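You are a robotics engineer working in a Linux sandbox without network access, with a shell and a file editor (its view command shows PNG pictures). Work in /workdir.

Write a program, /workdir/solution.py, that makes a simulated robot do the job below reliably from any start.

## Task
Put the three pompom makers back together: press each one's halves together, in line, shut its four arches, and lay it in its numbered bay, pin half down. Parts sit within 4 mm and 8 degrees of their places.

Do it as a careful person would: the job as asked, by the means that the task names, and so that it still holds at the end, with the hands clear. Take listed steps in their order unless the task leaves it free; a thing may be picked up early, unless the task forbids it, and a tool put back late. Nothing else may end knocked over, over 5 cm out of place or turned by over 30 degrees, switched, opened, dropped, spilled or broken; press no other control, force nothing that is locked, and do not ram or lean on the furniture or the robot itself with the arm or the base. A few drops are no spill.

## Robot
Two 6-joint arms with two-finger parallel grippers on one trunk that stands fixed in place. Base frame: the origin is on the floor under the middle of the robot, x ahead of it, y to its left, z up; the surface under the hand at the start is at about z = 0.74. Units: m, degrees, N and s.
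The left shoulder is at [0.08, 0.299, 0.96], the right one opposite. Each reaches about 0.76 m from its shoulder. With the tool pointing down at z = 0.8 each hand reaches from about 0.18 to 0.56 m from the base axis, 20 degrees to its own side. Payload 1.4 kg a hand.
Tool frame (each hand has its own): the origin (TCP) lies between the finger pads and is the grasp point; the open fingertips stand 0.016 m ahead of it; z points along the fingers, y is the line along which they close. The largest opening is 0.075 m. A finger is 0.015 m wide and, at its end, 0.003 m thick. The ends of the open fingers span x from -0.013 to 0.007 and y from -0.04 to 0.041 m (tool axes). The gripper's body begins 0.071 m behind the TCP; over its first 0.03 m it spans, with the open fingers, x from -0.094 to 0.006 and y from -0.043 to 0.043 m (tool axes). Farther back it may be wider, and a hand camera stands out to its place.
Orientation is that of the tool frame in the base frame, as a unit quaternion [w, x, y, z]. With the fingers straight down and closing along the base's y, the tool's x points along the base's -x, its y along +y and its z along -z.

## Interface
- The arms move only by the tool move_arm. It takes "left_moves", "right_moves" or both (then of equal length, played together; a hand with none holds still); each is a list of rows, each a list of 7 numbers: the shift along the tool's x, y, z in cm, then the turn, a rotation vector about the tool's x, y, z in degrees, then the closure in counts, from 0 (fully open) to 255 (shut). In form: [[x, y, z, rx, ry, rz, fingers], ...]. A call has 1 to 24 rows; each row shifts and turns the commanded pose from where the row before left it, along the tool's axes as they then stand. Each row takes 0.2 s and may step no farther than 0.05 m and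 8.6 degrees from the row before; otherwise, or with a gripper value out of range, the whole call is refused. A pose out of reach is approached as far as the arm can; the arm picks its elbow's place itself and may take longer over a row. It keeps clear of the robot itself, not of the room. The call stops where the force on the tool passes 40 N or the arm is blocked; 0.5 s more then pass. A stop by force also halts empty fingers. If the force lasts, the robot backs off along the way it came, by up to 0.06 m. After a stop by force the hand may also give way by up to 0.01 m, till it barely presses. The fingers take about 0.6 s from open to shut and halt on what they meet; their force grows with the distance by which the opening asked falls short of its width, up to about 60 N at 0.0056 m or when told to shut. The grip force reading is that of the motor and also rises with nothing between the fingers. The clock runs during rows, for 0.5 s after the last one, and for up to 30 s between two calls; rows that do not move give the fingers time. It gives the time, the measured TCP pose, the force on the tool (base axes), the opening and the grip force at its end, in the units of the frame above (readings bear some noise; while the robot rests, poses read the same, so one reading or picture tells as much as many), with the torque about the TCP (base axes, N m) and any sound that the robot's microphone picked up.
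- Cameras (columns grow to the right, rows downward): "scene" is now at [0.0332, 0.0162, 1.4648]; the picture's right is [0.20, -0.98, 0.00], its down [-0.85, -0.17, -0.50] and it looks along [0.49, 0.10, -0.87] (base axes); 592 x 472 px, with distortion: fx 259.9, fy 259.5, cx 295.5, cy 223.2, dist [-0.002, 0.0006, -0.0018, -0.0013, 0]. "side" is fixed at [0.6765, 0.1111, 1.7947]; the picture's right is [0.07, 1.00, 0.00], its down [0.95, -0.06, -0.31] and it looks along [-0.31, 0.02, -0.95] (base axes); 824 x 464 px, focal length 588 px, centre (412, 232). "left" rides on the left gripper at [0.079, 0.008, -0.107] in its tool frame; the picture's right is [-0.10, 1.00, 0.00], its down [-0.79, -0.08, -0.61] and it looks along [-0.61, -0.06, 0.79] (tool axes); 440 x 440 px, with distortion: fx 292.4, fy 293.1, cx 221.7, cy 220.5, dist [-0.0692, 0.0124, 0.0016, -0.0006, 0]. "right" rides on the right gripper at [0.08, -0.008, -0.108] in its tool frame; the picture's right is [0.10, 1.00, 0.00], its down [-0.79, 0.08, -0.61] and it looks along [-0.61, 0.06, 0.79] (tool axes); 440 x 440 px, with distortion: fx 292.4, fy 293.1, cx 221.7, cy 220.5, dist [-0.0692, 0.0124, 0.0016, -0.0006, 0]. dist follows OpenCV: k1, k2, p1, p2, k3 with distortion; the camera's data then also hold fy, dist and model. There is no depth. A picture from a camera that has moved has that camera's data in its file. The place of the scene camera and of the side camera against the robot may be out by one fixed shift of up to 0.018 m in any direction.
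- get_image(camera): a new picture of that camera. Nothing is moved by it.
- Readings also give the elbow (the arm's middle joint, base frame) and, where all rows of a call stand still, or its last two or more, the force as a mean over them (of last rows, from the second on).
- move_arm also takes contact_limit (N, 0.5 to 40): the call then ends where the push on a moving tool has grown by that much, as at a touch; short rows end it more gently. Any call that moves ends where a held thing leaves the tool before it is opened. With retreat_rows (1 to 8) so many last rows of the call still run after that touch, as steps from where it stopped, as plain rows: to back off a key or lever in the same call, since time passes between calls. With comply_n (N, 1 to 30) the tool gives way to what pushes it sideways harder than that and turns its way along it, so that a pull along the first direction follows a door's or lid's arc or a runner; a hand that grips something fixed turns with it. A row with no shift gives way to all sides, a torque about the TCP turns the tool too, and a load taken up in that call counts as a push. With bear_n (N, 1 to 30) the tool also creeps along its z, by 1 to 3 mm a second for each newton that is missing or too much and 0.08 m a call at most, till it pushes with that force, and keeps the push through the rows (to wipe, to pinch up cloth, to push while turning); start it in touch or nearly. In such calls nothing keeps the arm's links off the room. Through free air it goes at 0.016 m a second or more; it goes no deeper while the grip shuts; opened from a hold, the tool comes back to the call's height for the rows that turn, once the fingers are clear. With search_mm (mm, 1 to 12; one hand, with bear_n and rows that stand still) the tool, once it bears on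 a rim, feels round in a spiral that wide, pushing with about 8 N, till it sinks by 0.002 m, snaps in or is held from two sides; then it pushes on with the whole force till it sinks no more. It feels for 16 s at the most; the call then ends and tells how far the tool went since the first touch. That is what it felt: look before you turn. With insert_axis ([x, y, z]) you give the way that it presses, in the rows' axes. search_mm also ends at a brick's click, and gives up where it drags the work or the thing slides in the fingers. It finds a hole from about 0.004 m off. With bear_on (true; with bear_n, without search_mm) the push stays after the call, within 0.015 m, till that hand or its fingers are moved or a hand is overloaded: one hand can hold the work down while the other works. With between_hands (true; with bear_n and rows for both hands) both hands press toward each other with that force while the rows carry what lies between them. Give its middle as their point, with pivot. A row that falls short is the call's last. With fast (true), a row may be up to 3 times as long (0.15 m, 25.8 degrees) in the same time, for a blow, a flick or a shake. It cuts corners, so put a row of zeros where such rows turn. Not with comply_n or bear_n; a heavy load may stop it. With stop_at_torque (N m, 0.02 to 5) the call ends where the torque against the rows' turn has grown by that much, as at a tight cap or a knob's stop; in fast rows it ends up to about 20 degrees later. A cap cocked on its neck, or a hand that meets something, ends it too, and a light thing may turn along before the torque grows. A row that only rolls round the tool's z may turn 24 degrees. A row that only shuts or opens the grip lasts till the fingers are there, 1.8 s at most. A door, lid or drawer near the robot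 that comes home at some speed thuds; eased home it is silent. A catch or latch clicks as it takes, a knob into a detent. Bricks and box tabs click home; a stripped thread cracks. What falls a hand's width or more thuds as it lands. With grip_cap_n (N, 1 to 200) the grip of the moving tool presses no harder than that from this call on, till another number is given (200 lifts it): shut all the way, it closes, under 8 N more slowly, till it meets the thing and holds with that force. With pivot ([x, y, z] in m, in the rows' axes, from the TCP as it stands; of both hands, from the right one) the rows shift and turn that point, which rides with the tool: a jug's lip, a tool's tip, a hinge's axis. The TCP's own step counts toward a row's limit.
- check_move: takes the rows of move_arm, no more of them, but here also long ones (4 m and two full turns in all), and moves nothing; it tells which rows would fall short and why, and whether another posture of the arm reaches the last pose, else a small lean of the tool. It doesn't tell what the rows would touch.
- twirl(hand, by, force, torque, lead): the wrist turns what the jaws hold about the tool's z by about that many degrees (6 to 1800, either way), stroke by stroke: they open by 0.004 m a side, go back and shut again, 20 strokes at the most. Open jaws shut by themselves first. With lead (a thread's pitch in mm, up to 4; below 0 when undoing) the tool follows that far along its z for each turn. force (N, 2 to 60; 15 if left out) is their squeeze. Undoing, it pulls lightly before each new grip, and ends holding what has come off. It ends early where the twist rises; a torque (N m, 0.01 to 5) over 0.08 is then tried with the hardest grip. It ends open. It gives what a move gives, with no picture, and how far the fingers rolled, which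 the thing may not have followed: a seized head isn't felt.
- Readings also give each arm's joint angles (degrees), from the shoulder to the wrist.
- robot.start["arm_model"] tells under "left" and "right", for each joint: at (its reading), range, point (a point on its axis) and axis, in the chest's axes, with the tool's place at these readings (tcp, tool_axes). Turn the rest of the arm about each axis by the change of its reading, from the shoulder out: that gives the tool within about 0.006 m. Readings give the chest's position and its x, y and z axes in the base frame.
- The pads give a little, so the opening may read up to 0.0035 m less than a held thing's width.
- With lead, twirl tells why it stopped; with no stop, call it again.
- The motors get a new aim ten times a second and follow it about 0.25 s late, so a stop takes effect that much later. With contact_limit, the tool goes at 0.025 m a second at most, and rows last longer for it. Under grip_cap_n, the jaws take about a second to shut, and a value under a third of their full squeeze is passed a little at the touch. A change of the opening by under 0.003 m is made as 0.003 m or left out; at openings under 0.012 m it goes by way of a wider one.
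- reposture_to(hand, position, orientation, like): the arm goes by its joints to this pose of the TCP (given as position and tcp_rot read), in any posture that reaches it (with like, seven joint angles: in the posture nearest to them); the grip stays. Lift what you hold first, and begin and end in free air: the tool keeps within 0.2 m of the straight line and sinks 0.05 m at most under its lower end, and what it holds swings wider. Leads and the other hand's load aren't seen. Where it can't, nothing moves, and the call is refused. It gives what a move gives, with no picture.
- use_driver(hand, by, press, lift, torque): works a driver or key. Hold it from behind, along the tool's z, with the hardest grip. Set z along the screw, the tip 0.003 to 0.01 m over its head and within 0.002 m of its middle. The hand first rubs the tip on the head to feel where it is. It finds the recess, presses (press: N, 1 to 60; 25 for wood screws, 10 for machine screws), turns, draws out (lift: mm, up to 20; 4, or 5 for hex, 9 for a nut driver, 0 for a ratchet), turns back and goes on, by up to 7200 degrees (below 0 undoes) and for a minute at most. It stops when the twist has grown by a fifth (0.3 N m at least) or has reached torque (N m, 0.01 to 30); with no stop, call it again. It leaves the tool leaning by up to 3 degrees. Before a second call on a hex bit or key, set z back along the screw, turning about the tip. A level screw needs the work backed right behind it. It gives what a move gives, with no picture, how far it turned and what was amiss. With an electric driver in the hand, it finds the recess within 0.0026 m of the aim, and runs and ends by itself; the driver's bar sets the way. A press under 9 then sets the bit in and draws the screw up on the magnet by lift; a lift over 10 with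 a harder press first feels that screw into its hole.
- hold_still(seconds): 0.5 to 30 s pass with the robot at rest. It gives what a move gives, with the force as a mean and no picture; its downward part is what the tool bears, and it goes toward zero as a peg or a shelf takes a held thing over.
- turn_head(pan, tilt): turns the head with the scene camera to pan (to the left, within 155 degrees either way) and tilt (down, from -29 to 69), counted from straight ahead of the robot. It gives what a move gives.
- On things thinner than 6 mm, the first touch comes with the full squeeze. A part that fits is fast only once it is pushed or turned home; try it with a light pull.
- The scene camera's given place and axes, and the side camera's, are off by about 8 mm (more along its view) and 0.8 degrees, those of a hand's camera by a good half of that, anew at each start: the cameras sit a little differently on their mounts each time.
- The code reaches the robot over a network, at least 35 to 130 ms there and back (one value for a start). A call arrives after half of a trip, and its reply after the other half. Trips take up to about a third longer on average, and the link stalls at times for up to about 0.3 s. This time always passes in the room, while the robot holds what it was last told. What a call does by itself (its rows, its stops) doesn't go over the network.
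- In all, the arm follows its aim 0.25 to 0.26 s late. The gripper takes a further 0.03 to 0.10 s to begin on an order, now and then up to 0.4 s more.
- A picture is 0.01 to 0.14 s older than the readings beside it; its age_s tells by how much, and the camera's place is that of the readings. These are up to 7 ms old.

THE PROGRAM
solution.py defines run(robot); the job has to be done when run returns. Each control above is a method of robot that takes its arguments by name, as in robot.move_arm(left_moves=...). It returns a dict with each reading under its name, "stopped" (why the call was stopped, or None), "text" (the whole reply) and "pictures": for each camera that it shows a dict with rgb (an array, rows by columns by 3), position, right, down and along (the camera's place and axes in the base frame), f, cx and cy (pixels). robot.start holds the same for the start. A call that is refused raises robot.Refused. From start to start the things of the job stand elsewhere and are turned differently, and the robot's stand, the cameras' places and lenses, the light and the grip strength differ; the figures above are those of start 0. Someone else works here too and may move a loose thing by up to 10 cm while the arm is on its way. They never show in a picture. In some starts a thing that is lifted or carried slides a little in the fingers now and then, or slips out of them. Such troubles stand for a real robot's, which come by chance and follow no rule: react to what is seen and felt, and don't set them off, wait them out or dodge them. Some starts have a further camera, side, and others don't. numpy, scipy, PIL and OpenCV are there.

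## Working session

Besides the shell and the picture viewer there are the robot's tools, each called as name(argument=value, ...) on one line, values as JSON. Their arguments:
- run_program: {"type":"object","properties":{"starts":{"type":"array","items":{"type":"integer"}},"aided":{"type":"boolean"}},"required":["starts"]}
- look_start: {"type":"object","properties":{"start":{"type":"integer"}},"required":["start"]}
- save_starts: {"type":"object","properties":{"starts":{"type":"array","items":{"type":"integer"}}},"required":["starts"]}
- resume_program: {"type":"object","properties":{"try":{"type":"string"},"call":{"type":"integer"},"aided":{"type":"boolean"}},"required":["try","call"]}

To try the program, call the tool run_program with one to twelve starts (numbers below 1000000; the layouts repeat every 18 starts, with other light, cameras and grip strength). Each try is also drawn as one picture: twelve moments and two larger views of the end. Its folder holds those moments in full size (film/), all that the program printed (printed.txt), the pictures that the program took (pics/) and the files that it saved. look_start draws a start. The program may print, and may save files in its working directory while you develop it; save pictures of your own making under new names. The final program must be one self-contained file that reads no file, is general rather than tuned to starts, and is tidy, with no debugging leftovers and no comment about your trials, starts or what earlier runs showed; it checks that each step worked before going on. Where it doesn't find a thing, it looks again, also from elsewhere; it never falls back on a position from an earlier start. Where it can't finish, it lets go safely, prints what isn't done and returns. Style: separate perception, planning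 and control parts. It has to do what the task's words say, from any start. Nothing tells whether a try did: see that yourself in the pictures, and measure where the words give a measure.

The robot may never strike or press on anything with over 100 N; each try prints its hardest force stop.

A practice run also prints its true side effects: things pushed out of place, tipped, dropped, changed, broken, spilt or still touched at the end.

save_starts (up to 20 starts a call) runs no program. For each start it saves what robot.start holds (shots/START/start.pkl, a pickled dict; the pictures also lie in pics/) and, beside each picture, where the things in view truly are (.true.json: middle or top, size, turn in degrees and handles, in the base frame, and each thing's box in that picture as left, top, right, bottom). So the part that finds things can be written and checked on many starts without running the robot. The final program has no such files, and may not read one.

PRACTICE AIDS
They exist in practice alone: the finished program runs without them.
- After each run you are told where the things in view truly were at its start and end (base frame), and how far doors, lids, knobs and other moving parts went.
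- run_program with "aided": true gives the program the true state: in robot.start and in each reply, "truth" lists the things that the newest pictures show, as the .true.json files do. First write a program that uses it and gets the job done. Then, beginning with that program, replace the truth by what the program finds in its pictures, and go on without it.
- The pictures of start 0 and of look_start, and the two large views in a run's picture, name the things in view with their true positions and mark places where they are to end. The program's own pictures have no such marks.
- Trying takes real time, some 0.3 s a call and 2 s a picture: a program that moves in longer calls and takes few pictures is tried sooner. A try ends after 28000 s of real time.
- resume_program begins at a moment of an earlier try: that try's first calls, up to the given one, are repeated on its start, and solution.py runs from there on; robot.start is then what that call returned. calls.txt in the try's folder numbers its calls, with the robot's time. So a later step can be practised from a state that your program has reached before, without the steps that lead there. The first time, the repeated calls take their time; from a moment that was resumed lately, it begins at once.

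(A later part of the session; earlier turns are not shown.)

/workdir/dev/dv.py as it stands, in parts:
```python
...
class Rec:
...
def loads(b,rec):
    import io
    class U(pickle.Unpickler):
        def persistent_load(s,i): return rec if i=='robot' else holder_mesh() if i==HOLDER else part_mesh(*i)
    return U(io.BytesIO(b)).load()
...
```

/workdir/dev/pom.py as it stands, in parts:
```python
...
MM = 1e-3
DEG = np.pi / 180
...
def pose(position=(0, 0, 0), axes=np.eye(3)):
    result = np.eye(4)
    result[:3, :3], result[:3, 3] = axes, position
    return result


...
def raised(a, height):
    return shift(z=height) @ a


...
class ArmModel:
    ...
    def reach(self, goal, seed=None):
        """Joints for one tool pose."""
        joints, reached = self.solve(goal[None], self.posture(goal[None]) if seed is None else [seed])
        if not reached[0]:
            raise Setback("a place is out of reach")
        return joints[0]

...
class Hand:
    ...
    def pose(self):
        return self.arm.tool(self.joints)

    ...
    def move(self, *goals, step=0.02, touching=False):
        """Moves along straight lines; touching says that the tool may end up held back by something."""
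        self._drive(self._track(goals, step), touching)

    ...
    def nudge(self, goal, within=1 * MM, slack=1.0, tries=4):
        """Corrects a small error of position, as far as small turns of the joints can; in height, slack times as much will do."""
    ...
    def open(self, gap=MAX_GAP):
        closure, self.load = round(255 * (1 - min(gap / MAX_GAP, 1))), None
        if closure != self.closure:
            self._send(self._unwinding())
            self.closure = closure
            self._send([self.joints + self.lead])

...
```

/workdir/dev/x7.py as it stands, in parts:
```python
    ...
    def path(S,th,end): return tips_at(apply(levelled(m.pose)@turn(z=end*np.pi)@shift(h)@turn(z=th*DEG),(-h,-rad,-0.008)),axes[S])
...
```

```bash
cd /workdir; ls runs/046_start1041 | tr '\n' ' ' | cut -c1-1500; echo; cat dev/case.py | head -40; sed -n '/def see_over/,/^    def [a-z_]*(self/p' src/7_scene.py; sed -n '/^class ArmModel/,/^class /p' src/4_calib.py | head -120
```

```text
_t.jpg c002_see_fingers.pkl c003_see_fingers.pkl c008_search_holder.pkl c010_search_holder.pkl c017_search_holder.pkl c019_search_holder.pkl c023_search_parts.pkl c026_locate.pkl c028_locate.pkl c042_see_load.pkl c044_see_load.pkl c051_locate.pkl c055_locate.pkl c057_locate.pkl c069_see_load.pkl c072_locate.pkl c074_see_over.pkl c077_see_over.pkl c082_still_lies.pkl c083_see_load.pkl c091_locate.pkl c094_locate.pkl c098_locate.pkl c124_locate.pkl c126_locate.pkl c129_locate.pkl c141_locate.pkl c145_locate.pkl c147_locate.pkl c162_locate.pkl c164_locate.pkl c175_see_load.pkl c177_locate.pkl c180_see_over.pkl c185_see_over.pkl c190_see_over.pkl c195_see_over.pkl c198_see_over.pkl c203_see_over.pkl c206_see_over.pkl c211_see_over.pkl c214_see_over.pkl c217_see_over.pkl c222_see_over.pkl c225_see_over.pkl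 c243_search_holder.pkl c245_search_holder.pkl c252_search_holder.pkl c254_search_holder.pkl c258_search_parts.pkl c261_locate.pkl c263_locate.pkl c275_locate.pkl c277_locate.pkl c286_see_load.pkl c288_locate.pkl c291_see_over.pkl c296_see_over.pkl c301_see_over.pkl c304_see_over.pkl c309_see_over.pkl c314_see_over.pkl c320_locate.pkl c322_search_holder.pkl c324_search_holder.pkl c332_search_holder.pkl c334_search_holder.pkl c338_search_parts.pkl c341_locate.pkl c343_locate.pkl c354_see_load.pkl c357_see_load.pkl c364_locate.pkl c368_locate.pkl c370_locate.pkl c378_see_load.pkl c380_locate.pkl c382_see_over.pkl c387_see_over.pkl c392_see_over.pkl c394_see_over.pkl c399_still_lies

import sys; sys.path.insert(0,'/workdir/dev')
from dv import *
import glob
class Fake:
    def __init__(s,pic): s.pic=pic
    def get_image(s,camera): return s.pic
def case(path):
    c=pickle.load(open(path,'rb')); scene,a,k=loads(c['case'],Fake(c['picture']))
    for v in a[0] if c['name']=='search_parts' else a[:1] if c['name']=='search_holder' else ():
        v.board,v.traits=np.ones_like(v.usable),colour_traits(blur(v.image,0.7)); v.mark_board(scene.board)
    return scene,a,k,c['truth']
    def see_over(self, hand, base):
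        """Measures the load and the half-hidden thing close under it in one picture; gives the place of that thing."""
        (view, _), lower = self._look_at(hand, base), self.things[base].at(levelled(self.things[base].pose))

        def fit_both(stages, slide=0.3 * MM):
            freedoms = [freedom(lower, 3 * MM, 0.4 * MM, 0.005, 0.015, FIRM), freedom_in_grip(hand.carried, slide)]
            return fit_bodies(view, [lower, hand.carried], (), stages, freedoms)

        # In coarse pixels, the little that shows of the lower thing is easily mistaken for the shadow beside it.
        as_held = max(fit_both(CLOSE_BY_SHADE), fit_both(CLOSEST_BY_SHADE), key=lambda fits: fits[0].agreement)
        after_slide = fit_both(NEAR_BY_SHADE, 4 * MM)
        below, held = after_slide if any(a.agreement > b.agreement + 0.03 for a, b in zip(after_slide, as_held)) else as_held
        if not (convincing(below, base, tracked=True) and convincing(held, hand.load.name, tracked=True)):
            raise Setback(f"the {title(hand.load.name)} is not over the {title(base)}")
        hand.load.body = held.body.at(inverse(hand.pose) @ held.body.pose)
        return levelled(below.body.pose)
class ArmModel:
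    """Kinematics of one arm, as read and as corrected by the errors estimated so far."""

    OFFSETS, GAINS, BASE, CAMERA = slice(0, 6), slice(6, 12), slice(12, 18), slice(18, 24)
    SPREAD = np.r_[np.array([1.5, 2, 2, 4, 2.5, 2.5]) * DEG, [0.002, 0.008, 0.008, 0.01, 0.005, 0.003],
                   [0.015] * 3, [0.5 * DEG] * 3, [0.005] * 3, [0.5 * DEG] * 3]

    def __init__(self, start, side):
        model = start["arm_model"][side]
        chest = pose(start["chest position"], np.array(start["chest axes"]).T)
        self.rest = np.array(model["at"])[MOVING_JOINTS] * DEG
        self.limits = np.array(model["range"])[MOVING_JOINTS] * DEG
        self.limits[ELBOW, 0] = LEAST_BEND
        self.points = apply(chest, np.array(model["point"])[MOVING_JOINTS])
        self.axes = np.array(model["axis"])[MOVING_JOINTS] @ chest[:3, :3].T
        self.axes /= np.linalg.norm(self.axes, axis=1)[:, None]
        self.tool_at_rest = chest @ pose(model["tcp"], Rotation.from_matrix(np.array(model["tool_axes"]).T).as_matrix())
        self.twists = np.zeros((6, 4, 4))
        self.twists[:, :3, :3], self.twists[:, :3, 3] = np.cross(np.eye(3), self.axes[:, None]), np.cross(self.points, self.axes)
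        self.errors = np.zeros(len(self.SPREAD))
        self.given_mount = inverse(self.tool(self.rest, False)) @ camera_pose(start["pictures"][side])

    def forward(self, joints, true=True):
        """Pose of the tool and its rates of change with the joints, for one posture or many."""
        errors = self.errors * true
        swings = (joints - self.rest + errors[self.OFFSETS] + errors[self.GAINS] * (joints - EASY_POSTURE))[..., None, None]
        steps = np.eye(4) + np.sin(swings) * self.twists + (1 - np.cos(swings)) * (self.twists @ self.twists)
        links = [displaced(pose(self.points[0]), errors[self.BASE]) @ pose(-self.points[0])]
        for joint in range(6):
            links.append(links[-1] @ steps[..., joint, :, :])
        tool, links = links[-1] @ self.tool_at_rest, np.stack(links[1:], -3)
        axes = (links[..., :3, :3] @ self.axes[..., None])[..., 0]
        levers = tool[..., None, :3, 3] - (links[..., :3, :3] @ self.points[..., None])[..., 0] - links[..., :3, 3]
        return tool, np.concatenate([np.cross(axes, levers), axes], -1).swapaxes(-1, -2)

    def tool(self, joints, true=True):
        return self.forward(joints, true)[0]

    def solve(self, goals, seeds, within=2e-5, rounds=25):
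        """Joints for many tool poses, and which of them are reached."""
        joints, pending = np.array(seeds, float), np.arange(len(goals))
        for _ in range(rounds):
            if not len(pending):
                break
            tools, rates = self.forward(joints[pending])
            errors = difference(tools, goals[pending])
            far = np.abs(errors).max(1) > within
            pending, rates, errors = pending[far], rates[far], errors[far, :, None]
            steps = np.linalg.solve(rates.swapaxes(1, 2) @ rates + 1e-5 * np.eye(6), rates.swapaxes(1, 2) @ errors)[..., 0]
            steps *= np.minimum(1, 0.5 / np.abs(steps).max(1, keepdims=True))
            joints[pending] = np.clip(joints[pending] + steps, *self.limits.T)
        return joints, ~np.isin(np.arange(len(goals)), pending)

    def posture(self, goals):
        """A first guess of the joints for these tool poses."""
        outward = goals[:, :2, 3] - 0.2 * goals[:, :2, 2] - self.points[0, :2]
        bearing = np.arctan2(outward[:, 1], outward[:, 0])
        seeds = np.tile(EASY_POSTURE, (len(goals), 1))
        seeds[:, 0] = bearing * self.axes[0, 2]
        seeds[:, 5] = wrap(bearing - heading_of(goals)) * (self.axes[5] @ self.tool_at_rest[:3, 2])
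        return seeds

    def reach(self, goal, seed=None):
        """Joints for one tool pose."""
        joints, reached = self.solve(goal[None], self.posture(goal[None]) if seed is None else [seed])
        if not reached[0]:
            raise Setback("a place is out of reach")
        return joints[0]

    def ease(self, joints):
        """How far the joints are from their limits."""
        return np.minimum(joints - self.limits[:, 0], self.limits[:, 1] - joints).min(-1)

    def mount(self):
        return displaced(self.given_mount, self.errors[self.CAMERA])

    def camera(self, joints):
        return self.tool(joints) @ self.mount()

    def sensitivity(self, joints, point):
        """How a point fixed to the camera shifts and turns with each error."""
        def about(centre):
            return np.block([[np.eye(3), np.cross(np.eye(3), point - centre).T], [np.zeros((3, 3)), np.eye(3)]])

        tool, rates = self.forward(joints)
        rates = about(tool[:3, 3]) @ rates
        return np.c_[rates, rates * (joints - EASY_POSTURE), about(self.points[0]),
                     about(apply(tool, self.mount()[:3, 3])) @ np.kron(np.eye(2), tool[:3, :3])]


@dataclass(eq=False)
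class Landmark:
```

```bash
cd /workdir; cat > dev/e20.py <<'EOF'
"""Drift of short descents in free air at the far bay."""
from dv import *
def run(robot):
    rec=Rec(robot); c=pickle.load(open('/workdir/runs/046_start1041/c203_see_over.pkl','rb'))
    scene,(hand,base),k=loads(c['case'],rec); rng=np.random.default_rng(1)
    H=raised(hand.pose,0.02)
    hand.move(H,step=4*MM)
    for trial in range(14):
        hand.move(raised(H,0.01),raised(H,2*MM),step=0.01)
        goal=pose(rng.normal(0,2*MM,3)*(1,1,0))@H
        hand.nudge(goal,0.4*MM,slack=3); p0=hand.pose; j0=hand.joints; l0=hand.lead/DEG
        want=hand.arm.reach(raised(p0,-7*MM),j0)-j0
        hand.move(raised(p0,-7*MM),step=2*MM,touching=True); p1=hand.pose; j1=hand.joints
        hand.move(raised(p0,-14*MM),step=2*MM,touching=True); p2=hand.pose
        print(trial,'aligned',(p0-goal)[:3,3]*1e3,'after7',(p1-p0)[:3,3]*1e3,'after14',(p2-p0)[:3,3]*1e3,'lead0',l0,'want',want/DEG,'miss',(j1-j0-want)/DEG)
EOF
cat > solution.py <<'EOF'
import sys; sys.path.insert(0,'/workdir/dev')
from e20 import run
EOF
```

```text
(no output)
```

resume_program(try="046_start1041", call=203, aided=true)

```text
start 1041: the program ran to its end; ended at 494 s after 91 calls; force stops 0; side effects: pom lower a is still touched; pom lower b is still touched; pom upper a is still touched; pom upper b is still touched; picture: runs/049_start1041/film.png
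truly, at the start (base frame, m): pin half middle [0.484, 0.021, 0.762], turned 95.0 degrees; pin half middle [0.557, 0.393, 0.762], turned 154.0 degrees; pin half middle [0.504, 0.277, 0.762], turned -161.0 degrees; socket half middle [0.54, -0.458, 0.757], turned 162.0 degrees; socket half middle [0.49, -0.221, 0.757], turned 16.0 degrees; socket half middle [0.521, -0.288, 0.757], turned 4.0 degrees; blue first lower arch middle [0.433, 0.251, 0.761], turned to 168.0 degrees (shut 0.0, open 180.0); white first lower arch middle [0.478, 0.076, 0.76], turned to 172.0 degrees (shut 0.0, open 180.0); white first upper arch middle [0.488, -0.44, 0.754], turned to 166.0 degrees (shut 0.0, open 180.0); blue second upper arch middle [0.446, -0.296, 0.754], turned to 169.0 degrees (shut 0.0, open 180.0); blue second lower arch middle [0.575, 0.304, 0.761], turned to 170.0 degrees (shut 0.0, open 180.0); white second lower arch middle [0.488, -0.034, 0.76], turned to 168.0 degrees (shut 0.0, open 180.0); teal second upper arch middle [0.428, -0.241, 0.754], turned to 170.0 degrees (shut 0.0, open 180.0); teal first lower arch middle [0.497, 0.42, 0.76], turned to 170.0 degrees (shut 0.0, open 180.0); work board middle [0.536, -0.03, 0.744], turned -90.0 degrees; teal second lower arch middle [0.616, 0.366, 0.76], turned to 169.0 degrees (shut 0.0, open 180.0)
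truly, at the end (base frame, m): pin half middle [0.643, 0.038, 0.806], turned -180.0 degrees; pin half middle [0.557, 0.393, 0.762], turned 154.0 degrees; pin half middle [0.504, 0.277, 0.762], turned -161.0 degrees; socket half middle [0.642, 0.039, 0.818], turned -179.0 degrees; socket half middle [0.49, -0.221, 0.757], turned 16.0 degrees; socket half middle [0.521, -0.288, 0.757], turned 4.0 degrees; white first upper arch middle [0.639, 0.044, 0.815], turned to -0.0 degrees (shut 0.0, open 180.0); white second upper arch middle [0.646, 0.033, 0.816], turned to -0.0 degrees (shut 0.0, open 180.0); white first lower arch middle [0.639, 0.044, 0.804], turned to -0.0 degrees (shut 0.0, open 180.0); white second lower arch middle [0.646, 0.033, 0.805], turned to -0.0 degrees (shut 0.0, open 180.0); maker holder middle [0.63, -0.033, 0.759], turned -90.0 degrees; work board middle [0.536, -0.03, 0.744], turned -90.0 degrees; leaflet middle [0.863, -0.082, 0.873], turned -90.0 degrees; teal first upper arch middle [0.553, -0.202, 0.754], turned to 168.0 degrees (shut 0.0, open 180.0); blue second lower arch middle [0.575, 0.304, 0.761], turned to 170.0 degrees (shut 0.0, open 180.0); blue first lower arch middle [0.433, 0.251, 0.761], turned to 168.0 degrees (shut 0.0, open 180.0)
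truly, parts that move: blue first lower arch turns from 0 (shut) to 180 (open) degrees: 168 at the start, 168 to 168 on the way, 168 at the end; white first lower arch turns from 0 (shut) to 180 (open) degrees: 172 at the start, -0 to 172 on the way, -0 at the end; white first upper arch turns from 0 (shut) to 180 (open) degrees: 166 at the start, 0 to 166 on the way, -0 at the end; blue second upper arch turns from 0 (shut) to 180 (open) degrees: 169 at the start, 169 to 169 on the way, 169 at the end; blue second lower arch turns from 0 (shut) to 180 (open) degrees: 170 at the start, 170 to 170 on the way, 170 at the end; white second lower arch turns from 0 (shut) to 180 (open) degrees: 168 at the start, -0 to 168 on the way, -0 at the end; teal second upper arch turns from 0 (shut) to 180 (open) degrees: 170 at the start, 170 to 170 on the way, 170 at the end; teal first lower arch turns from 0 (shut) to 180 (open) degrees: 170 at the start, 170 to 170 on the way, 170 at the end
0.33  0.33 -0.1   0.27 -0.21] want [ 0.    0.38  0.86 -1.25  0.    0.  ] miss [-0.   -0.27 -0.55  0.47  0.    0.  ]
3 aligned [-0.07 -0.17  0.33] after7 [ 0.8  -0.5  -4.18] after14 [ 1.49 -0.2  -8.53] lead0 [-0.07  0.34 -0.38 -0.4   0.41 -0.11] want [ 0.    0.38  0.86 -1.25  0.    0.  ] miss [ 0.06 -0.29  0.1  -0.18  0.18  0.  ]
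4 aligned [-0.2   0.81  0.02] after7 [ 1.8  -1.11 -0.07] after14 [  0.49  -0.89 -10.84] lead0 [-0.03  0.31  0.51  0.21 -0.26  0.1 ] want [ 0.    0.37  0.88 -1.26  0.    0.  ] miss [ 0.03 -0.31 -0.71  0.46  0.02 -0.  ]
5 aligned [-0.28 -1.19  0.68] after7 [ 0.99  0.89 -3.77] after14 [ 1.5  -1.6  -5.43] lead0 [-0.16  0.27  0.41 -0.42 -0.41 -0.01] want [ 0.    0.39  0.85 -1.25  0.    0.  ] miss [-0.11 -0.39  0.19 -0.11  0.    0.  ]
6 aligned [ 0.29 -0.51 -0.44] after7 [-1.81  0.12 -9.45] after14 [ 1.48  0.01 -9.55] lead0 [-0.04  0.27 -0.54 -0.14 -0.19  0.14] want [ 0.    0.38  0.85 -1.25  0.    0.  ] miss [ 0.07 -0.26  0.97 -0.53  0.08  0.1 ]
7 aligned [-0.53  0.51 -1.88] after7 [-2.52  1.02 -8.1 ] after14 [  0.89  -0.59 -11.7 ] lead0 [ 0.11  0.29 -0.54  0.21  0.19  0.21] want [ 0.    0.39  0.85 -1.25  0.    0.  ] miss [ 0.01 -0.25  0.48  0.32 -0.    0.  ]
8 aligned [ 0.83 -0.53  0.72] after7 [ -2.72   0.13 -10.23] after14 [  0.38   0.61 -13.65] lead0 [-0.02  0.37 -0.29  0.01 -0.21  0.01] want [ 0.    0.36  0.9  -1.27  0.    0.  ] miss [ 0.09 -0.23  1.   -0.35  0.   -0.  ]
9 aligned [ 0.38 -1.04  3.09] after7 [ 0.39  0.6  -6.06] after14 [  0.28  -0.29 -10.64] lead0 [ 0.06  0.33  0.07 -0.48 -0.3   0.21] want [ 0.    0.35  0.91 -1.28  0.    0.  ] miss [-0.07 -0.2   0.25 -0.19 -0.01  0.  ]
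10 aligned [ 1.39 -0.63  2.06] after7 [ 1.2   0.39 -3.59] after14 [ 1.7  -2.2  -5.95] lead0 [-0.07  0.3  -0.16 -0.38  0.08  0.06] want [ 0.    0.41  0.8  -1.23  0.    0.  ] miss [-0.1  -0.4   0.22 -0.27 -0.1  -0.  ]
11 aligned [0.34 1.06 0.7 ] after7 [-0.41 -0.79 -4.15] after14 [  0.79   1.   -12.31] lead0 [ 0.04  0.24  0.54 -0.5   0.41  0.21] want [ 0.    0.4   0.82 -1.24  0.    0.  ] miss [ 0.11 -0.37  0.15  0.08  0.1  -0.  ]
12 aligned [-1.25 -0.31 -0.66] after7 [-0.71  0.41 -6.14] after14 [ -1.82   1.12 -11.36] lead0 [-0.03  0.31 -0.37 -0.5  -0.27  0.11] want [ 0.    0.39  0.85 -1.25  0.    0.  ] miss [-0.04 -0.28  0.32  0.02 -0.12  0.01]
13 aligned [0.8  0.22 2.87] after7 [-0.6  -1.38 -4.03] after14 [ 1.8   0.09 -5.41] lead0 [ 0.17  0.39  0.01 -0.19 -0.16 -0.11] want [ 0.    0.38  0.87 -1.26  0.    0.  ] miss [ 0.15 -0.24 -0.19  0.37  0.08  0.1 ]
```

```bash
cd /workdir; cp tmp/sol_044.py solution.py
```

```text
(no output)
```

```bash
cd /workdir; cmp solution.py tmp/sol_044.py && echo "final file in place"
```

```text
final file in place
```

run_program(starts=[1024,1025,1026,1027,1028,1029])

```text
start 1024: the program ran to its end; ended at 1027 s after 538 calls; force stops 0; side effects: none; picture: runs/050_start1024/film.png
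truly, at the start (base frame, m): pin half middle [0.357, 0.108, 0.762], turned -23.0 degrees; pin half middle [0.381, 0.517, 0.761], turned -148.0 degrees; pin half middle [0.393, 0.231, 0.762], turned -174.0 degrees; socket half middle [0.484, -0.33, 0.757], turned -163.0 degrees; socket half middle [0.338, -0.089, 0.757], turned -121.0 degrees; socket half middle [0.483, -0.232, 0.757], turned 17.0 degrees; blue first lower arch middle [0.318, 0.221, 0.761], turned to 168.0 degrees (shut 0.0, open 180.0); white second lower arch middle [0.306, 0.129, 0.76], turned to 168.0 degrees (shut 0.0, open 180.0); blue second lower arch middle [0.468, 0.242, 0.761], turned to 170.0 degrees (shut 0.0, open 180.0); teal first upper arch middle [0.305, -0.145, 0.754], turned to 168.0 degrees (shut 0.0, open 180.0); white first lower arch middle [0.408, 0.088, 0.76], turned to 172.0 degrees (shut 0.0, open 180.0); teal second upper arch middle [0.37, -0.032, 0.754], turned to 170.0 degrees (shut 0.0, open 180.0); work board middle [0.436, 0.07, 0.744], turned -90.0 degrees; maker holder middle [0.53, 0.067, 0.759], turned -90.0 degrees; blue second upper arch middle [0.411, -0.256, 0.754], turned to 169.0 degrees (shut 0.0, open 180.0); teal first lower arch middle [0.327, 0.48, 0.767], turned to 170.0 degrees (shut 0.0, open 180.0)
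truly, at the end (base frame, m): pin half middle [0.538, 0.144, 0.77], turned -1.0 degrees; pin half middle [0.538, 0.081, 0.77], turned 0.0 degrees; pin half middle [0.541, 0.008, 0.77], turned 180.0 degrees; socket half middle [0.538, 0.144, 0.782], turned 0.0 degrees; socket half middle [0.538, 0.081, 0.782], turned 0.0 degrees; socket half middle [0.541, 0.008, 0.782], turned -1.0 degrees; pompom kit box middle [0.344, -0.709, 0.758], turned 3.0 degrees
truly, parts that move: blue first lower arch turns from 0 (shut) to 180 (open) degrees: 168 at the start, -0 to 168 on the way, -0 at the end; white second lower arch turns from 0 (shut) to 180 (open) degrees: 168 at the start, -0 to 168 on the way, 0 at the end; blue second lower arch turns from 0 (shut) to 180 (open) degrees: 170 at the start, -0 to 170 on the way, -0 at the end; teal first upper arch turns from 0 (shut) to 180 (open) degrees: 168 at the start, -0 to 168 on the way, 0 at the end; white first lower arch turns from 0 (shut) to 180 (open) degrees: 172 at the start, -0 to 172 on the way, 0 at the end; teal second upper arch turns from 0 (shut) to 180 (open) degrees: 170 at the start, 0 to 170 on the way, 0 at the end; blue second upper arch turns from 0 (shut) to 180 (open) degrees: 169 at the start, -0 to 169.1 on the way, 0 at the end; teal first lower arch turns from 0 (shut) to 180 (open) degrees: 170 at the start, -0 to 170 on the way, 0 at the end
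The 38 mm maker lies shut in its bay.
The 48 mm maker lies shut in its bay.
The 58 mm maker lies shut in its bay.

start 1025: the program ran to its end; ended at 983 s after 524 calls; force stops 0; side effects: none; picture: runs/050_start1025/film.png
truly, at the start (base frame, m): pin half middle [0.471, -0.031, 0.762], turned 146.0 degrees; pin half middle [0.584, 0.271, 0.762], turned 176.0 degrees; pin half middle [0.521, 0.132, 0.762], turned 6.0 degrees; socket half middle [0.469, -0.532, 0.757], turned -157.0 degrees; socket half middle [0.477, -0.195, 0.757], turned 110.0 degrees; socket half middle [0.538, -0.381, 0.757], turned 36.0 degrees; teal first upper arch middle [0.454, -0.134, 0.754], turned to 168.0 degrees (shut 0.0, open 180.0); teal second upper arch middle [0.502, -0.255, 0.754], turned to 170.0 degrees (shut 0.0, open 180.0); white first lower arch middle [0.425, -0.001, 0.76], turned to 172.0 degrees (shut 0.0, open 180.0); work board middle [0.536, -0.13, 0.744], turned -90.0 degrees; white second lower arch middle [0.516, -0.062, 0.76], turned to 168.0 degrees (shut 0.0, open 180.0); blue second upper arch middle [0.478, -0.427, 0.754], turned to 169.0 degrees (shut 0.0, open 180.0); blue first upper arch middle [0.598, -0.334, 0.754], turned to 170.0 degrees (shut 0.0, open 180.0); teal first lower arch middle [0.519, 0.274, 0.76], turned to 170.0 degrees (shut 0.0, open 180.0); maker holder middle [0.63, -0.133, 0.759], turned -90.0 degrees; white first upper arch middle [0.418, -0.553, 0.754], turned to 166.0 degrees (shut 0.0, open 180.0)
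truly, at the end (base frame, m): pin half middle [0.641, -0.056, 0.77], turned 179.0 degrees; pin half middle [0.641, -0.122, 0.77], turned 178.0 degrees; pin half middle [0.638, -0.196, 0.77], turned 0.0 degrees; socket half middle [0.641, -0.056, 0.782], turned 0.0 degrees; socket half middle [0.641, -0.122, 0.782], turned 178.0 degrees; socket half middle [0.638, -0.196, 0.782], turned 180.0 degrees
truly, parts that move: teal first upper arch turns from 0 (shut) to 180 (open) degrees: 168 at the start, -0 to 168.1 on the way, 0 at the end; teal second upper arch turns from 0 (shut) to 180 (open) degrees: 170 at the start, -0 to 170 on the way, 0 at the end; white first lower arch turns from 0 (shut) to 180 (open) degrees: 172 at the start, -0 to 172 on the way, 0 at the end; white second lower arch turns from 0 (shut) to 180 (open) degrees: 168 at the start, -0 to 168 on the way, 0 at the end; blue second upper arch turns from 0 (shut) to 180 (open) degrees: 169 at the start, -0 to 169 on the way, -0 at the end; blue first upper arch turns from 0 (shut) to 180 (open) degrees: 170 at the start, 0 to 170 on the way, -0 at the end; teal first lower arch turns from 0 (shut) to 180 (open) degrees: 170 at the start, -0 to 170 on the way, 0 at the end; white first upper arch turns from 0 (shut) to 180 (open) degrees: 166 at the start, -0 to 166 on the way, 0 at the end
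The 38 mm maker lies shut in its bay.
The 48 mm maker lies shut in its bay.
The 58 mm maker lies shut in its bay.

start 1026: the program ran to its end; ended at 1060 s after 570 calls; force stops 0; side effects: none; picture: runs/050_start1026/film.png
truly, at the start (base frame, m): pin half middle [0.386, 0.203, 0.762], turned 8.0 degrees; pin half middle [0.441, 0.498, 0.762], turned -133.0 degrees; pin half middle [0.45, 0.344, 0.762], turned -1.0 degrees; socket half middle [0.346, -0.232, 0.757], turned 98.0 degrees; socket half middle [0.332, 0.008, 0.757], turned -83.0 degrees; socket half middle [0.477, -0.17, 0.757], turned -42.0 degrees; blue second lower arch middle [0.374, 0.342, 0.761], turned to 170.0 degrees (shut 0.0, open 180.0); white second upper arch middle [0.355, -0.286, 0.754], turned to 171.0 degrees (shut 0.0, open 180.0); white second lower arch middle [0.331, 0.195, 0.76], turned to 168.0 degrees (shut 0.0, open 180.0); teal first lower arch middle [0.398, 0.449, 0.76], turned to 170.0 degrees (shut 0.0, open 180.0); white first lower arch middle [0.44, 0.212, 0.76], turned to 172.0 degrees (shut 0.0, open 180.0); blue first lower arch middle [0.526, 0.344, 0.761], turned to 168.0 degrees (shut 0.0, open 180.0); white first upper arch middle [0.339, -0.177, 0.754], turned to 166.0 degrees (shut 0.0, open 180.0); teal second upper arch middle [0.322, 0.073, 0.754], turned to 170.0 degrees (shut 0.0, open 180.0); teal second lower arch middle [0.485, 0.547, 0.76], turned to 169.0 degrees (shut 0.0, open 180.0); work board middle [0.436, 0.07, 0.744], turned -90.0 degrees
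truly, at the end (base frame, m): pin half middle [0.539, 0.14, 0.77], turned 0.0 degrees; pin half middle [0.54, 0.078, 0.77], turned 180.0 degrees; socket half middle [0.539, 0.14, 0.782], turned -180.0 degrees; socket half middle [0.54, 0.078, 0.782], turned 179.0 degrees; socket half middle [0.537, 0.005, 0.782], turned -1.0 degrees; pompom kit box middle [0.344, -0.709, 0.758], turned 3.0 degrees
truly, parts that move: blue second lower arch turns from 0 (shut) to 180 (open) degrees: 170 at the start, -0 to 170 on the way, 0 at the end; white second upper arch turns from 0 (shut) to 180 (open) degrees: 171 at the start, -0 to 171 on the way, 0 at the end; white second lower arch turns from 0 (shut) to 180 (open) degrees: 168 at the start, -0 to 168 on the way, 0 at the end; teal first lower arch turns from 0 (shut) to 180 (open) degrees: 170 at the start, -0 to 170 on the way, 0 at the end; white first lower arch turns from 0 (shut) to 180 (open) degrees: 172 at the start, -0 to 172 on the way, 0 at the end; blue first lower arch turns from 0 (shut) to 180 (open) degrees: 168 at the start, -0 to 168 on the way, 0 at the end; white first upper arch turns from 0 (shut) to 180 (open) degrees: 166 at the start, 0 to 166 on the way, 0 at the end; teal second upper arch turns from 0 (shut) to 180 (open) degrees: 170 at the start, -0 to 171.8 on the way, 0 at the end
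Looking again, because the 58 mm pin half is not where it was.
The 38 mm maker lies shut in its bay.
The 48 mm maker lies shut in its bay.
The 58 mm maker lies shut in its bay.

start 1027: the program ran to its end; ended at 872 s after 442 calls; force stops 0; side effects: none; picture: runs/050_start1027/film.png
truly, at the start (base frame, m): pin half middle [0.367, 0.062, 0.762], turned -167.0 degrees; pin half middle [0.403, 0.371, 0.758], turned 7.0 degrees; pin half middle [0.395, 0.179, 0.762], turned 32.0 degrees; socket half middle [0.352, -0.153, 0.757], turned 143.0 degrees; socket half middle [0.399, -0.305, 0.757], turned -159.0 degrees; socket half middle [0.394, -0.463, 0.757], turned -145.0 degrees; teal second lower arch middle [0.338, 0.362, 0.762], turned to 168.7 degrees (shut 0.0, open 180.0); white first upper arch middle [0.308, -0.119, 0.754], turned to 166.0 degrees (shut 0.0, open 180.0); white second upper arch middle [0.397, -0.185, 0.754], turned to 171.0 degrees (shut 0.0, open 180.0); teal first lower arch middle [0.467, 0.38, 0.751], turned to 170.3 degrees (shut 0.0, open 180.0); teal first upper arch middle [0.338, -0.33, 0.754], turned to 168.0 degrees (shut 0.0, open 180.0); work board middle [0.436, -0.08, 0.744], turned -90.0 degrees; teal second upper arch middle [0.459, -0.279, 0.754], turned to 170.0 degrees (shut 0.0, open 180.0); white first lower arch middle [0.314, 0.048, 0.76], turned to 172.0 degrees (shut 0.0, open 180.0); blue first lower arch middle [0.458, 0.221, 0.761], turned to 168.0 degrees (shut 0.0, open 180.0); maker holder middle [0.53, -0.083, 0.759], turned -90.0 degrees
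truly, at the end (base frame, m): pin half middle [0.54, -0.008, 0.77], turned -180.0 degrees; pin half middle [0.538, -0.073, 0.77], turned -1.0 degrees; pin half middle [0.539, -0.146, 0.77], turned -180.0 degrees; socket half middle [0.54, -0.008, 0.782], turned 180.0 degrees; socket half middle [0.538, -0.073, 0.782], turned -1.0 degrees; socket half middle [0.539, -0.146, 0.782], turned 0.0 degrees
truly, parts that move: teal second lower arch turns from 0 (shut) to 180 (open) degrees: 168.7 at the start, -0 to 168.7 on the way, 0 at the end; white first upper arch turns from 0 (shut) to 180 (open) degrees: 166 at the start, -0 to 166.6 on the way, 0 at the end; white second upper arch turns from 0 (shut) to 180 (open) degrees: 171 at the start, -0 to 171 on the way, 0 at the end; teal first lower arch turns from 0 (shut) to 180 (open) degrees: 170.3 at the start, -0 to 170.7 on the way, 0 at the end; teal first upper arch turns from 0 (shut) to 180 (open) degrees: 168 at the start, -0 to 168 on the way, 0 at the end; teal second upper arch turns from 0 (shut) to 180 (open) degrees: 170 at the start, -0 to 170.8 on the way, 0 at the end; white first lower arch turns from 0 (shut) to 180 (open) degrees: 172 at the start, -0 to 172 on the way, 0 at the end; blue first lower arch turns from 0 (shut) to 180 (open) degrees: 168 at the start, -0 to 168 on the way, -0 at the end
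The 38 mm maker lies shut in its bay.
The 48 mm maker lies shut in its bay.
The 58 mm maker lies shut in its bay.

start 1028: the program ran to its end; ended at 1059 s after 562 calls; force stops 0; side effects: none; picture: runs/050_start1028/film.png
truly, at the start (base frame, m): pin half middle [0.37, 0.116, 0.762], turned 16.0 degrees; pin half middle [0.409, 0.299, 0.762], turned 18.0 degrees; pin half middle [0.39, 0.206, 0.762], turned 174.0 degrees; socket half middle [0.38, -0.526, 0.755], turned 125.0 degrees; socket half middle [0.302, -0.108, 0.757], turned -121.0 degrees; socket half middle [0.339, -0.368, 0.757], turned 9.0 degrees; blue first lower arch middle [0.314, 0.213, 0.761], turned to 168.0 degrees (shut 0.0, open 180.0); teal second lower arch middle [0.347, 0.277, 0.76], turned to 169.0 degrees (shut 0.0, open 180.0); white second lower arch middle [0.317, 0.101, 0.76], turned to 168.0 degrees (shut 0.0, open 180.0); white first lower arch middle [0.422, 0.133, 0.76], turned to 172.0 degrees (shut 0.0, open 180.0); blue second lower arch middle [0.466, 0.201, 0.761], turned to 170.0 degrees (shut 0.0, open 180.0); teal second upper arch middle [0.334, -0.051, 0.754], turned to 170.0 degrees (shut 0.0, open 180.0); teal first upper arch middle [0.269, -0.165, 0.754], turned to 168.0 degrees (shut 0.0, open 180.0); teal first lower arch middle [0.47, 0.322, 0.76], turned to 170.0 degrees (shut 0.0, open 180.0); work board middle [0.386, -0.08, 0.744], turned -90.0 degrees; maker holder middle [0.48, -0.083, 0.759], turned -90.0 degrees
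truly, at the end (base frame, m): pin half middle [0.489, -0.008, 0.77], turned 0.0 degrees; pin half middle [0.489, -0.073, 0.77], turned 179.0 degrees; pin half middle [0.491, -0.145, 0.77], turned 0.0 degrees; socket half middle [0.489, -0.008, 0.782], turned -180.0 degrees; socket half middle [0.489, -0.073, 0.782], turned 179.0 degrees; socket half middle [0.491, -0.145, 0.782], turned 179.0 degrees; pompom kit box middle [0.294, -0.859, 0.758], turned 3.0 degrees
truly, parts that move: blue first lower arch turns from 0 (shut) to 180 (open) degrees: 168 at the start, -0 to 168.1 on the way, 0 at the end; teal second lower arch turns from 0 (shut) to 180 (open) degrees: 169 at the start, -0 to 169 on the way, 0 at the end; white second lower arch turns from 0 (shut) to 180 (open) degrees: 168 at the start, -0 to 168.1 on the way, 0 at the end; white first lower arch turns from 0 (shut) to 180 (open) degrees: 172 at the start, -0 to 172 on the way, 0 at the end; blue second lower arch turns from 0 (shut) to 180 (open) degrees: 170 at the start, -0 to 170.1 on the way, 0 at the end; teal second upper arch turns from 0 (shut) to 180 (open) degrees: 170 at the start, -0 to 174 on the way, 0 at the end; teal first upper arch turns from 0 (shut) to 180 (open) degrees: 168 at the start, -0 to 168 on the way, 0 at the end; teal first lower arch turns from 0 (shut) to 180 (open) degrees: 170 at the start, -0 to 170.1 on the way, 0 at the end
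The 38 mm maker lies shut in its bay.
The 48 mm maker lies shut in its bay.
The 58 mm maker lies shut in its bay.

start 1029: the program ran to its end; ended at 904 s after 490 calls; force stops 0; side effects: none; picture: runs/050_start1029/film.png
truly, at the start (base frame, m): pin half middle [0.436, 0.08, 0.762], turned 83.0 degrees; pin half middle [0.601, 0.445, 0.762], turned -135.0 degrees; pin half middle [0.48, 0.328, 0.762], turned -38.0 degrees; socket half middle [0.544, -0.364, 0.757], turned -174.0 degrees; socket half middle [0.452, -0.087, 0.757], turned 157.0 degrees; socket half middle [0.508, -0.257, 0.757], turned 149.0 degrees; white first upper arch middle [0.489, -0.369, 0.754], turned to 166.0 degrees (shut 0.0, open 180.0); blue second lower arch middle [0.418, 0.372, 0.761], turned to 170.0 degrees (shut 0.0, open 180.0); blue first upper arch middle [0.442, -0.22, 0.754], turned to 170.0 degrees (shut 0.0, open 180.0); blue second upper arch middle [0.574, -0.294, 0.754], turned to 169.0 degrees (shut 0.0, open 180.0); white second upper arch middle [0.599, -0.357, 0.754], turned to 171.0 degrees (shut 0.0, open 180.0); pompom kit box middle [0.444, -0.709, 0.758], turned 3.0 degrees; teal first lower arch middle [0.556, 0.398, 0.76], turned to 170.0 degrees (shut 0.0, open 180.0); blue first lower arch middle [0.541, 0.283, 0.761], turned to 168.0 degrees (shut 0.0, open 180.0); teal first upper arch middle [0.392, -0.062, 0.754], turned to 168.0 degrees (shut 0.0, open 180.0); teal second upper arch middle [0.513, -0.111, 0.754], turned to 170.0 degrees (shut 0.0, open 180.0)
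truly, at the end (base frame, m): pin half middle [0.641, 0.141, 0.77], turned -180.0 degrees; pin half middle [0.641, 0.078, 0.77], turned -180.0 degrees; pin half middle [0.641, 0.006, 0.77], turned 0.0 degrees; socket half middle [0.641, 0.141, 0.782], turned 0.0 degrees; socket half middle [0.641, 0.078, 0.782], turned 180.0 degrees; socket half middle [0.641, 0.006, 0.782], turned -180.0 degrees; pompom kit box middle [0.444, -0.709, 0.758], turned 3.0 degrees
truly, parts that move: white first upper arch turns from 0 (shut) to 180 (open) degrees: 166 at the start, -0 to 166 on the way, 0 at the end; blue second lower arch turns from 0 (shut) to 180 (open) degrees: 170 at the start, -0 to 170 on the way, -0 at the end; blue first upper arch turns from 0 (shut) to 180 (open) degrees: 170 at the start, -0 to 170.1 on the way, 0 at the end; blue second upper arch turns from 0 (shut) to 180 (open) degrees: 169 at the start, -0 to 169 on the way, 0 at the end; white second upper arch turns from 0 (shut) to 180 (open) degrees: 171 at the start, 0 to 171 on the way, 0 at the end; teal first lower arch turns from 0 (shut) to 180 (open) degrees: 170 at the start, -0 to 170 on the way, 0 at the end; blue first lower arch turns from 0 (shut) to 180 (open) degrees: 168 at the start, 0 to 168 on the way, -0 at the end; teal first upper arch turns from 0 (shut) to 180 (open) degrees: 168 at the start, -0 to 168 on the way, 0 at the end
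The 38 mm maker lies shut in its bay.
The 48 mm maker lies shut in its bay.
The 58 mm maker lies shut in its bay.
```

```bash
cd /workdir; ls runs/050_start1024/film; python -c "
from PIL import Image
im=Image.open('runs/050_start1024/film.png'); print(im.size)"
```

```text
00_0s.png
01_41s.png
02_84s.png
03_126s.png
04_183s.png
05_258s.png
06_330s.png
07_459s.png
08_638s.png
09_789s.png
10_924s.png
11_1027s.png
(1280, 1000)
```

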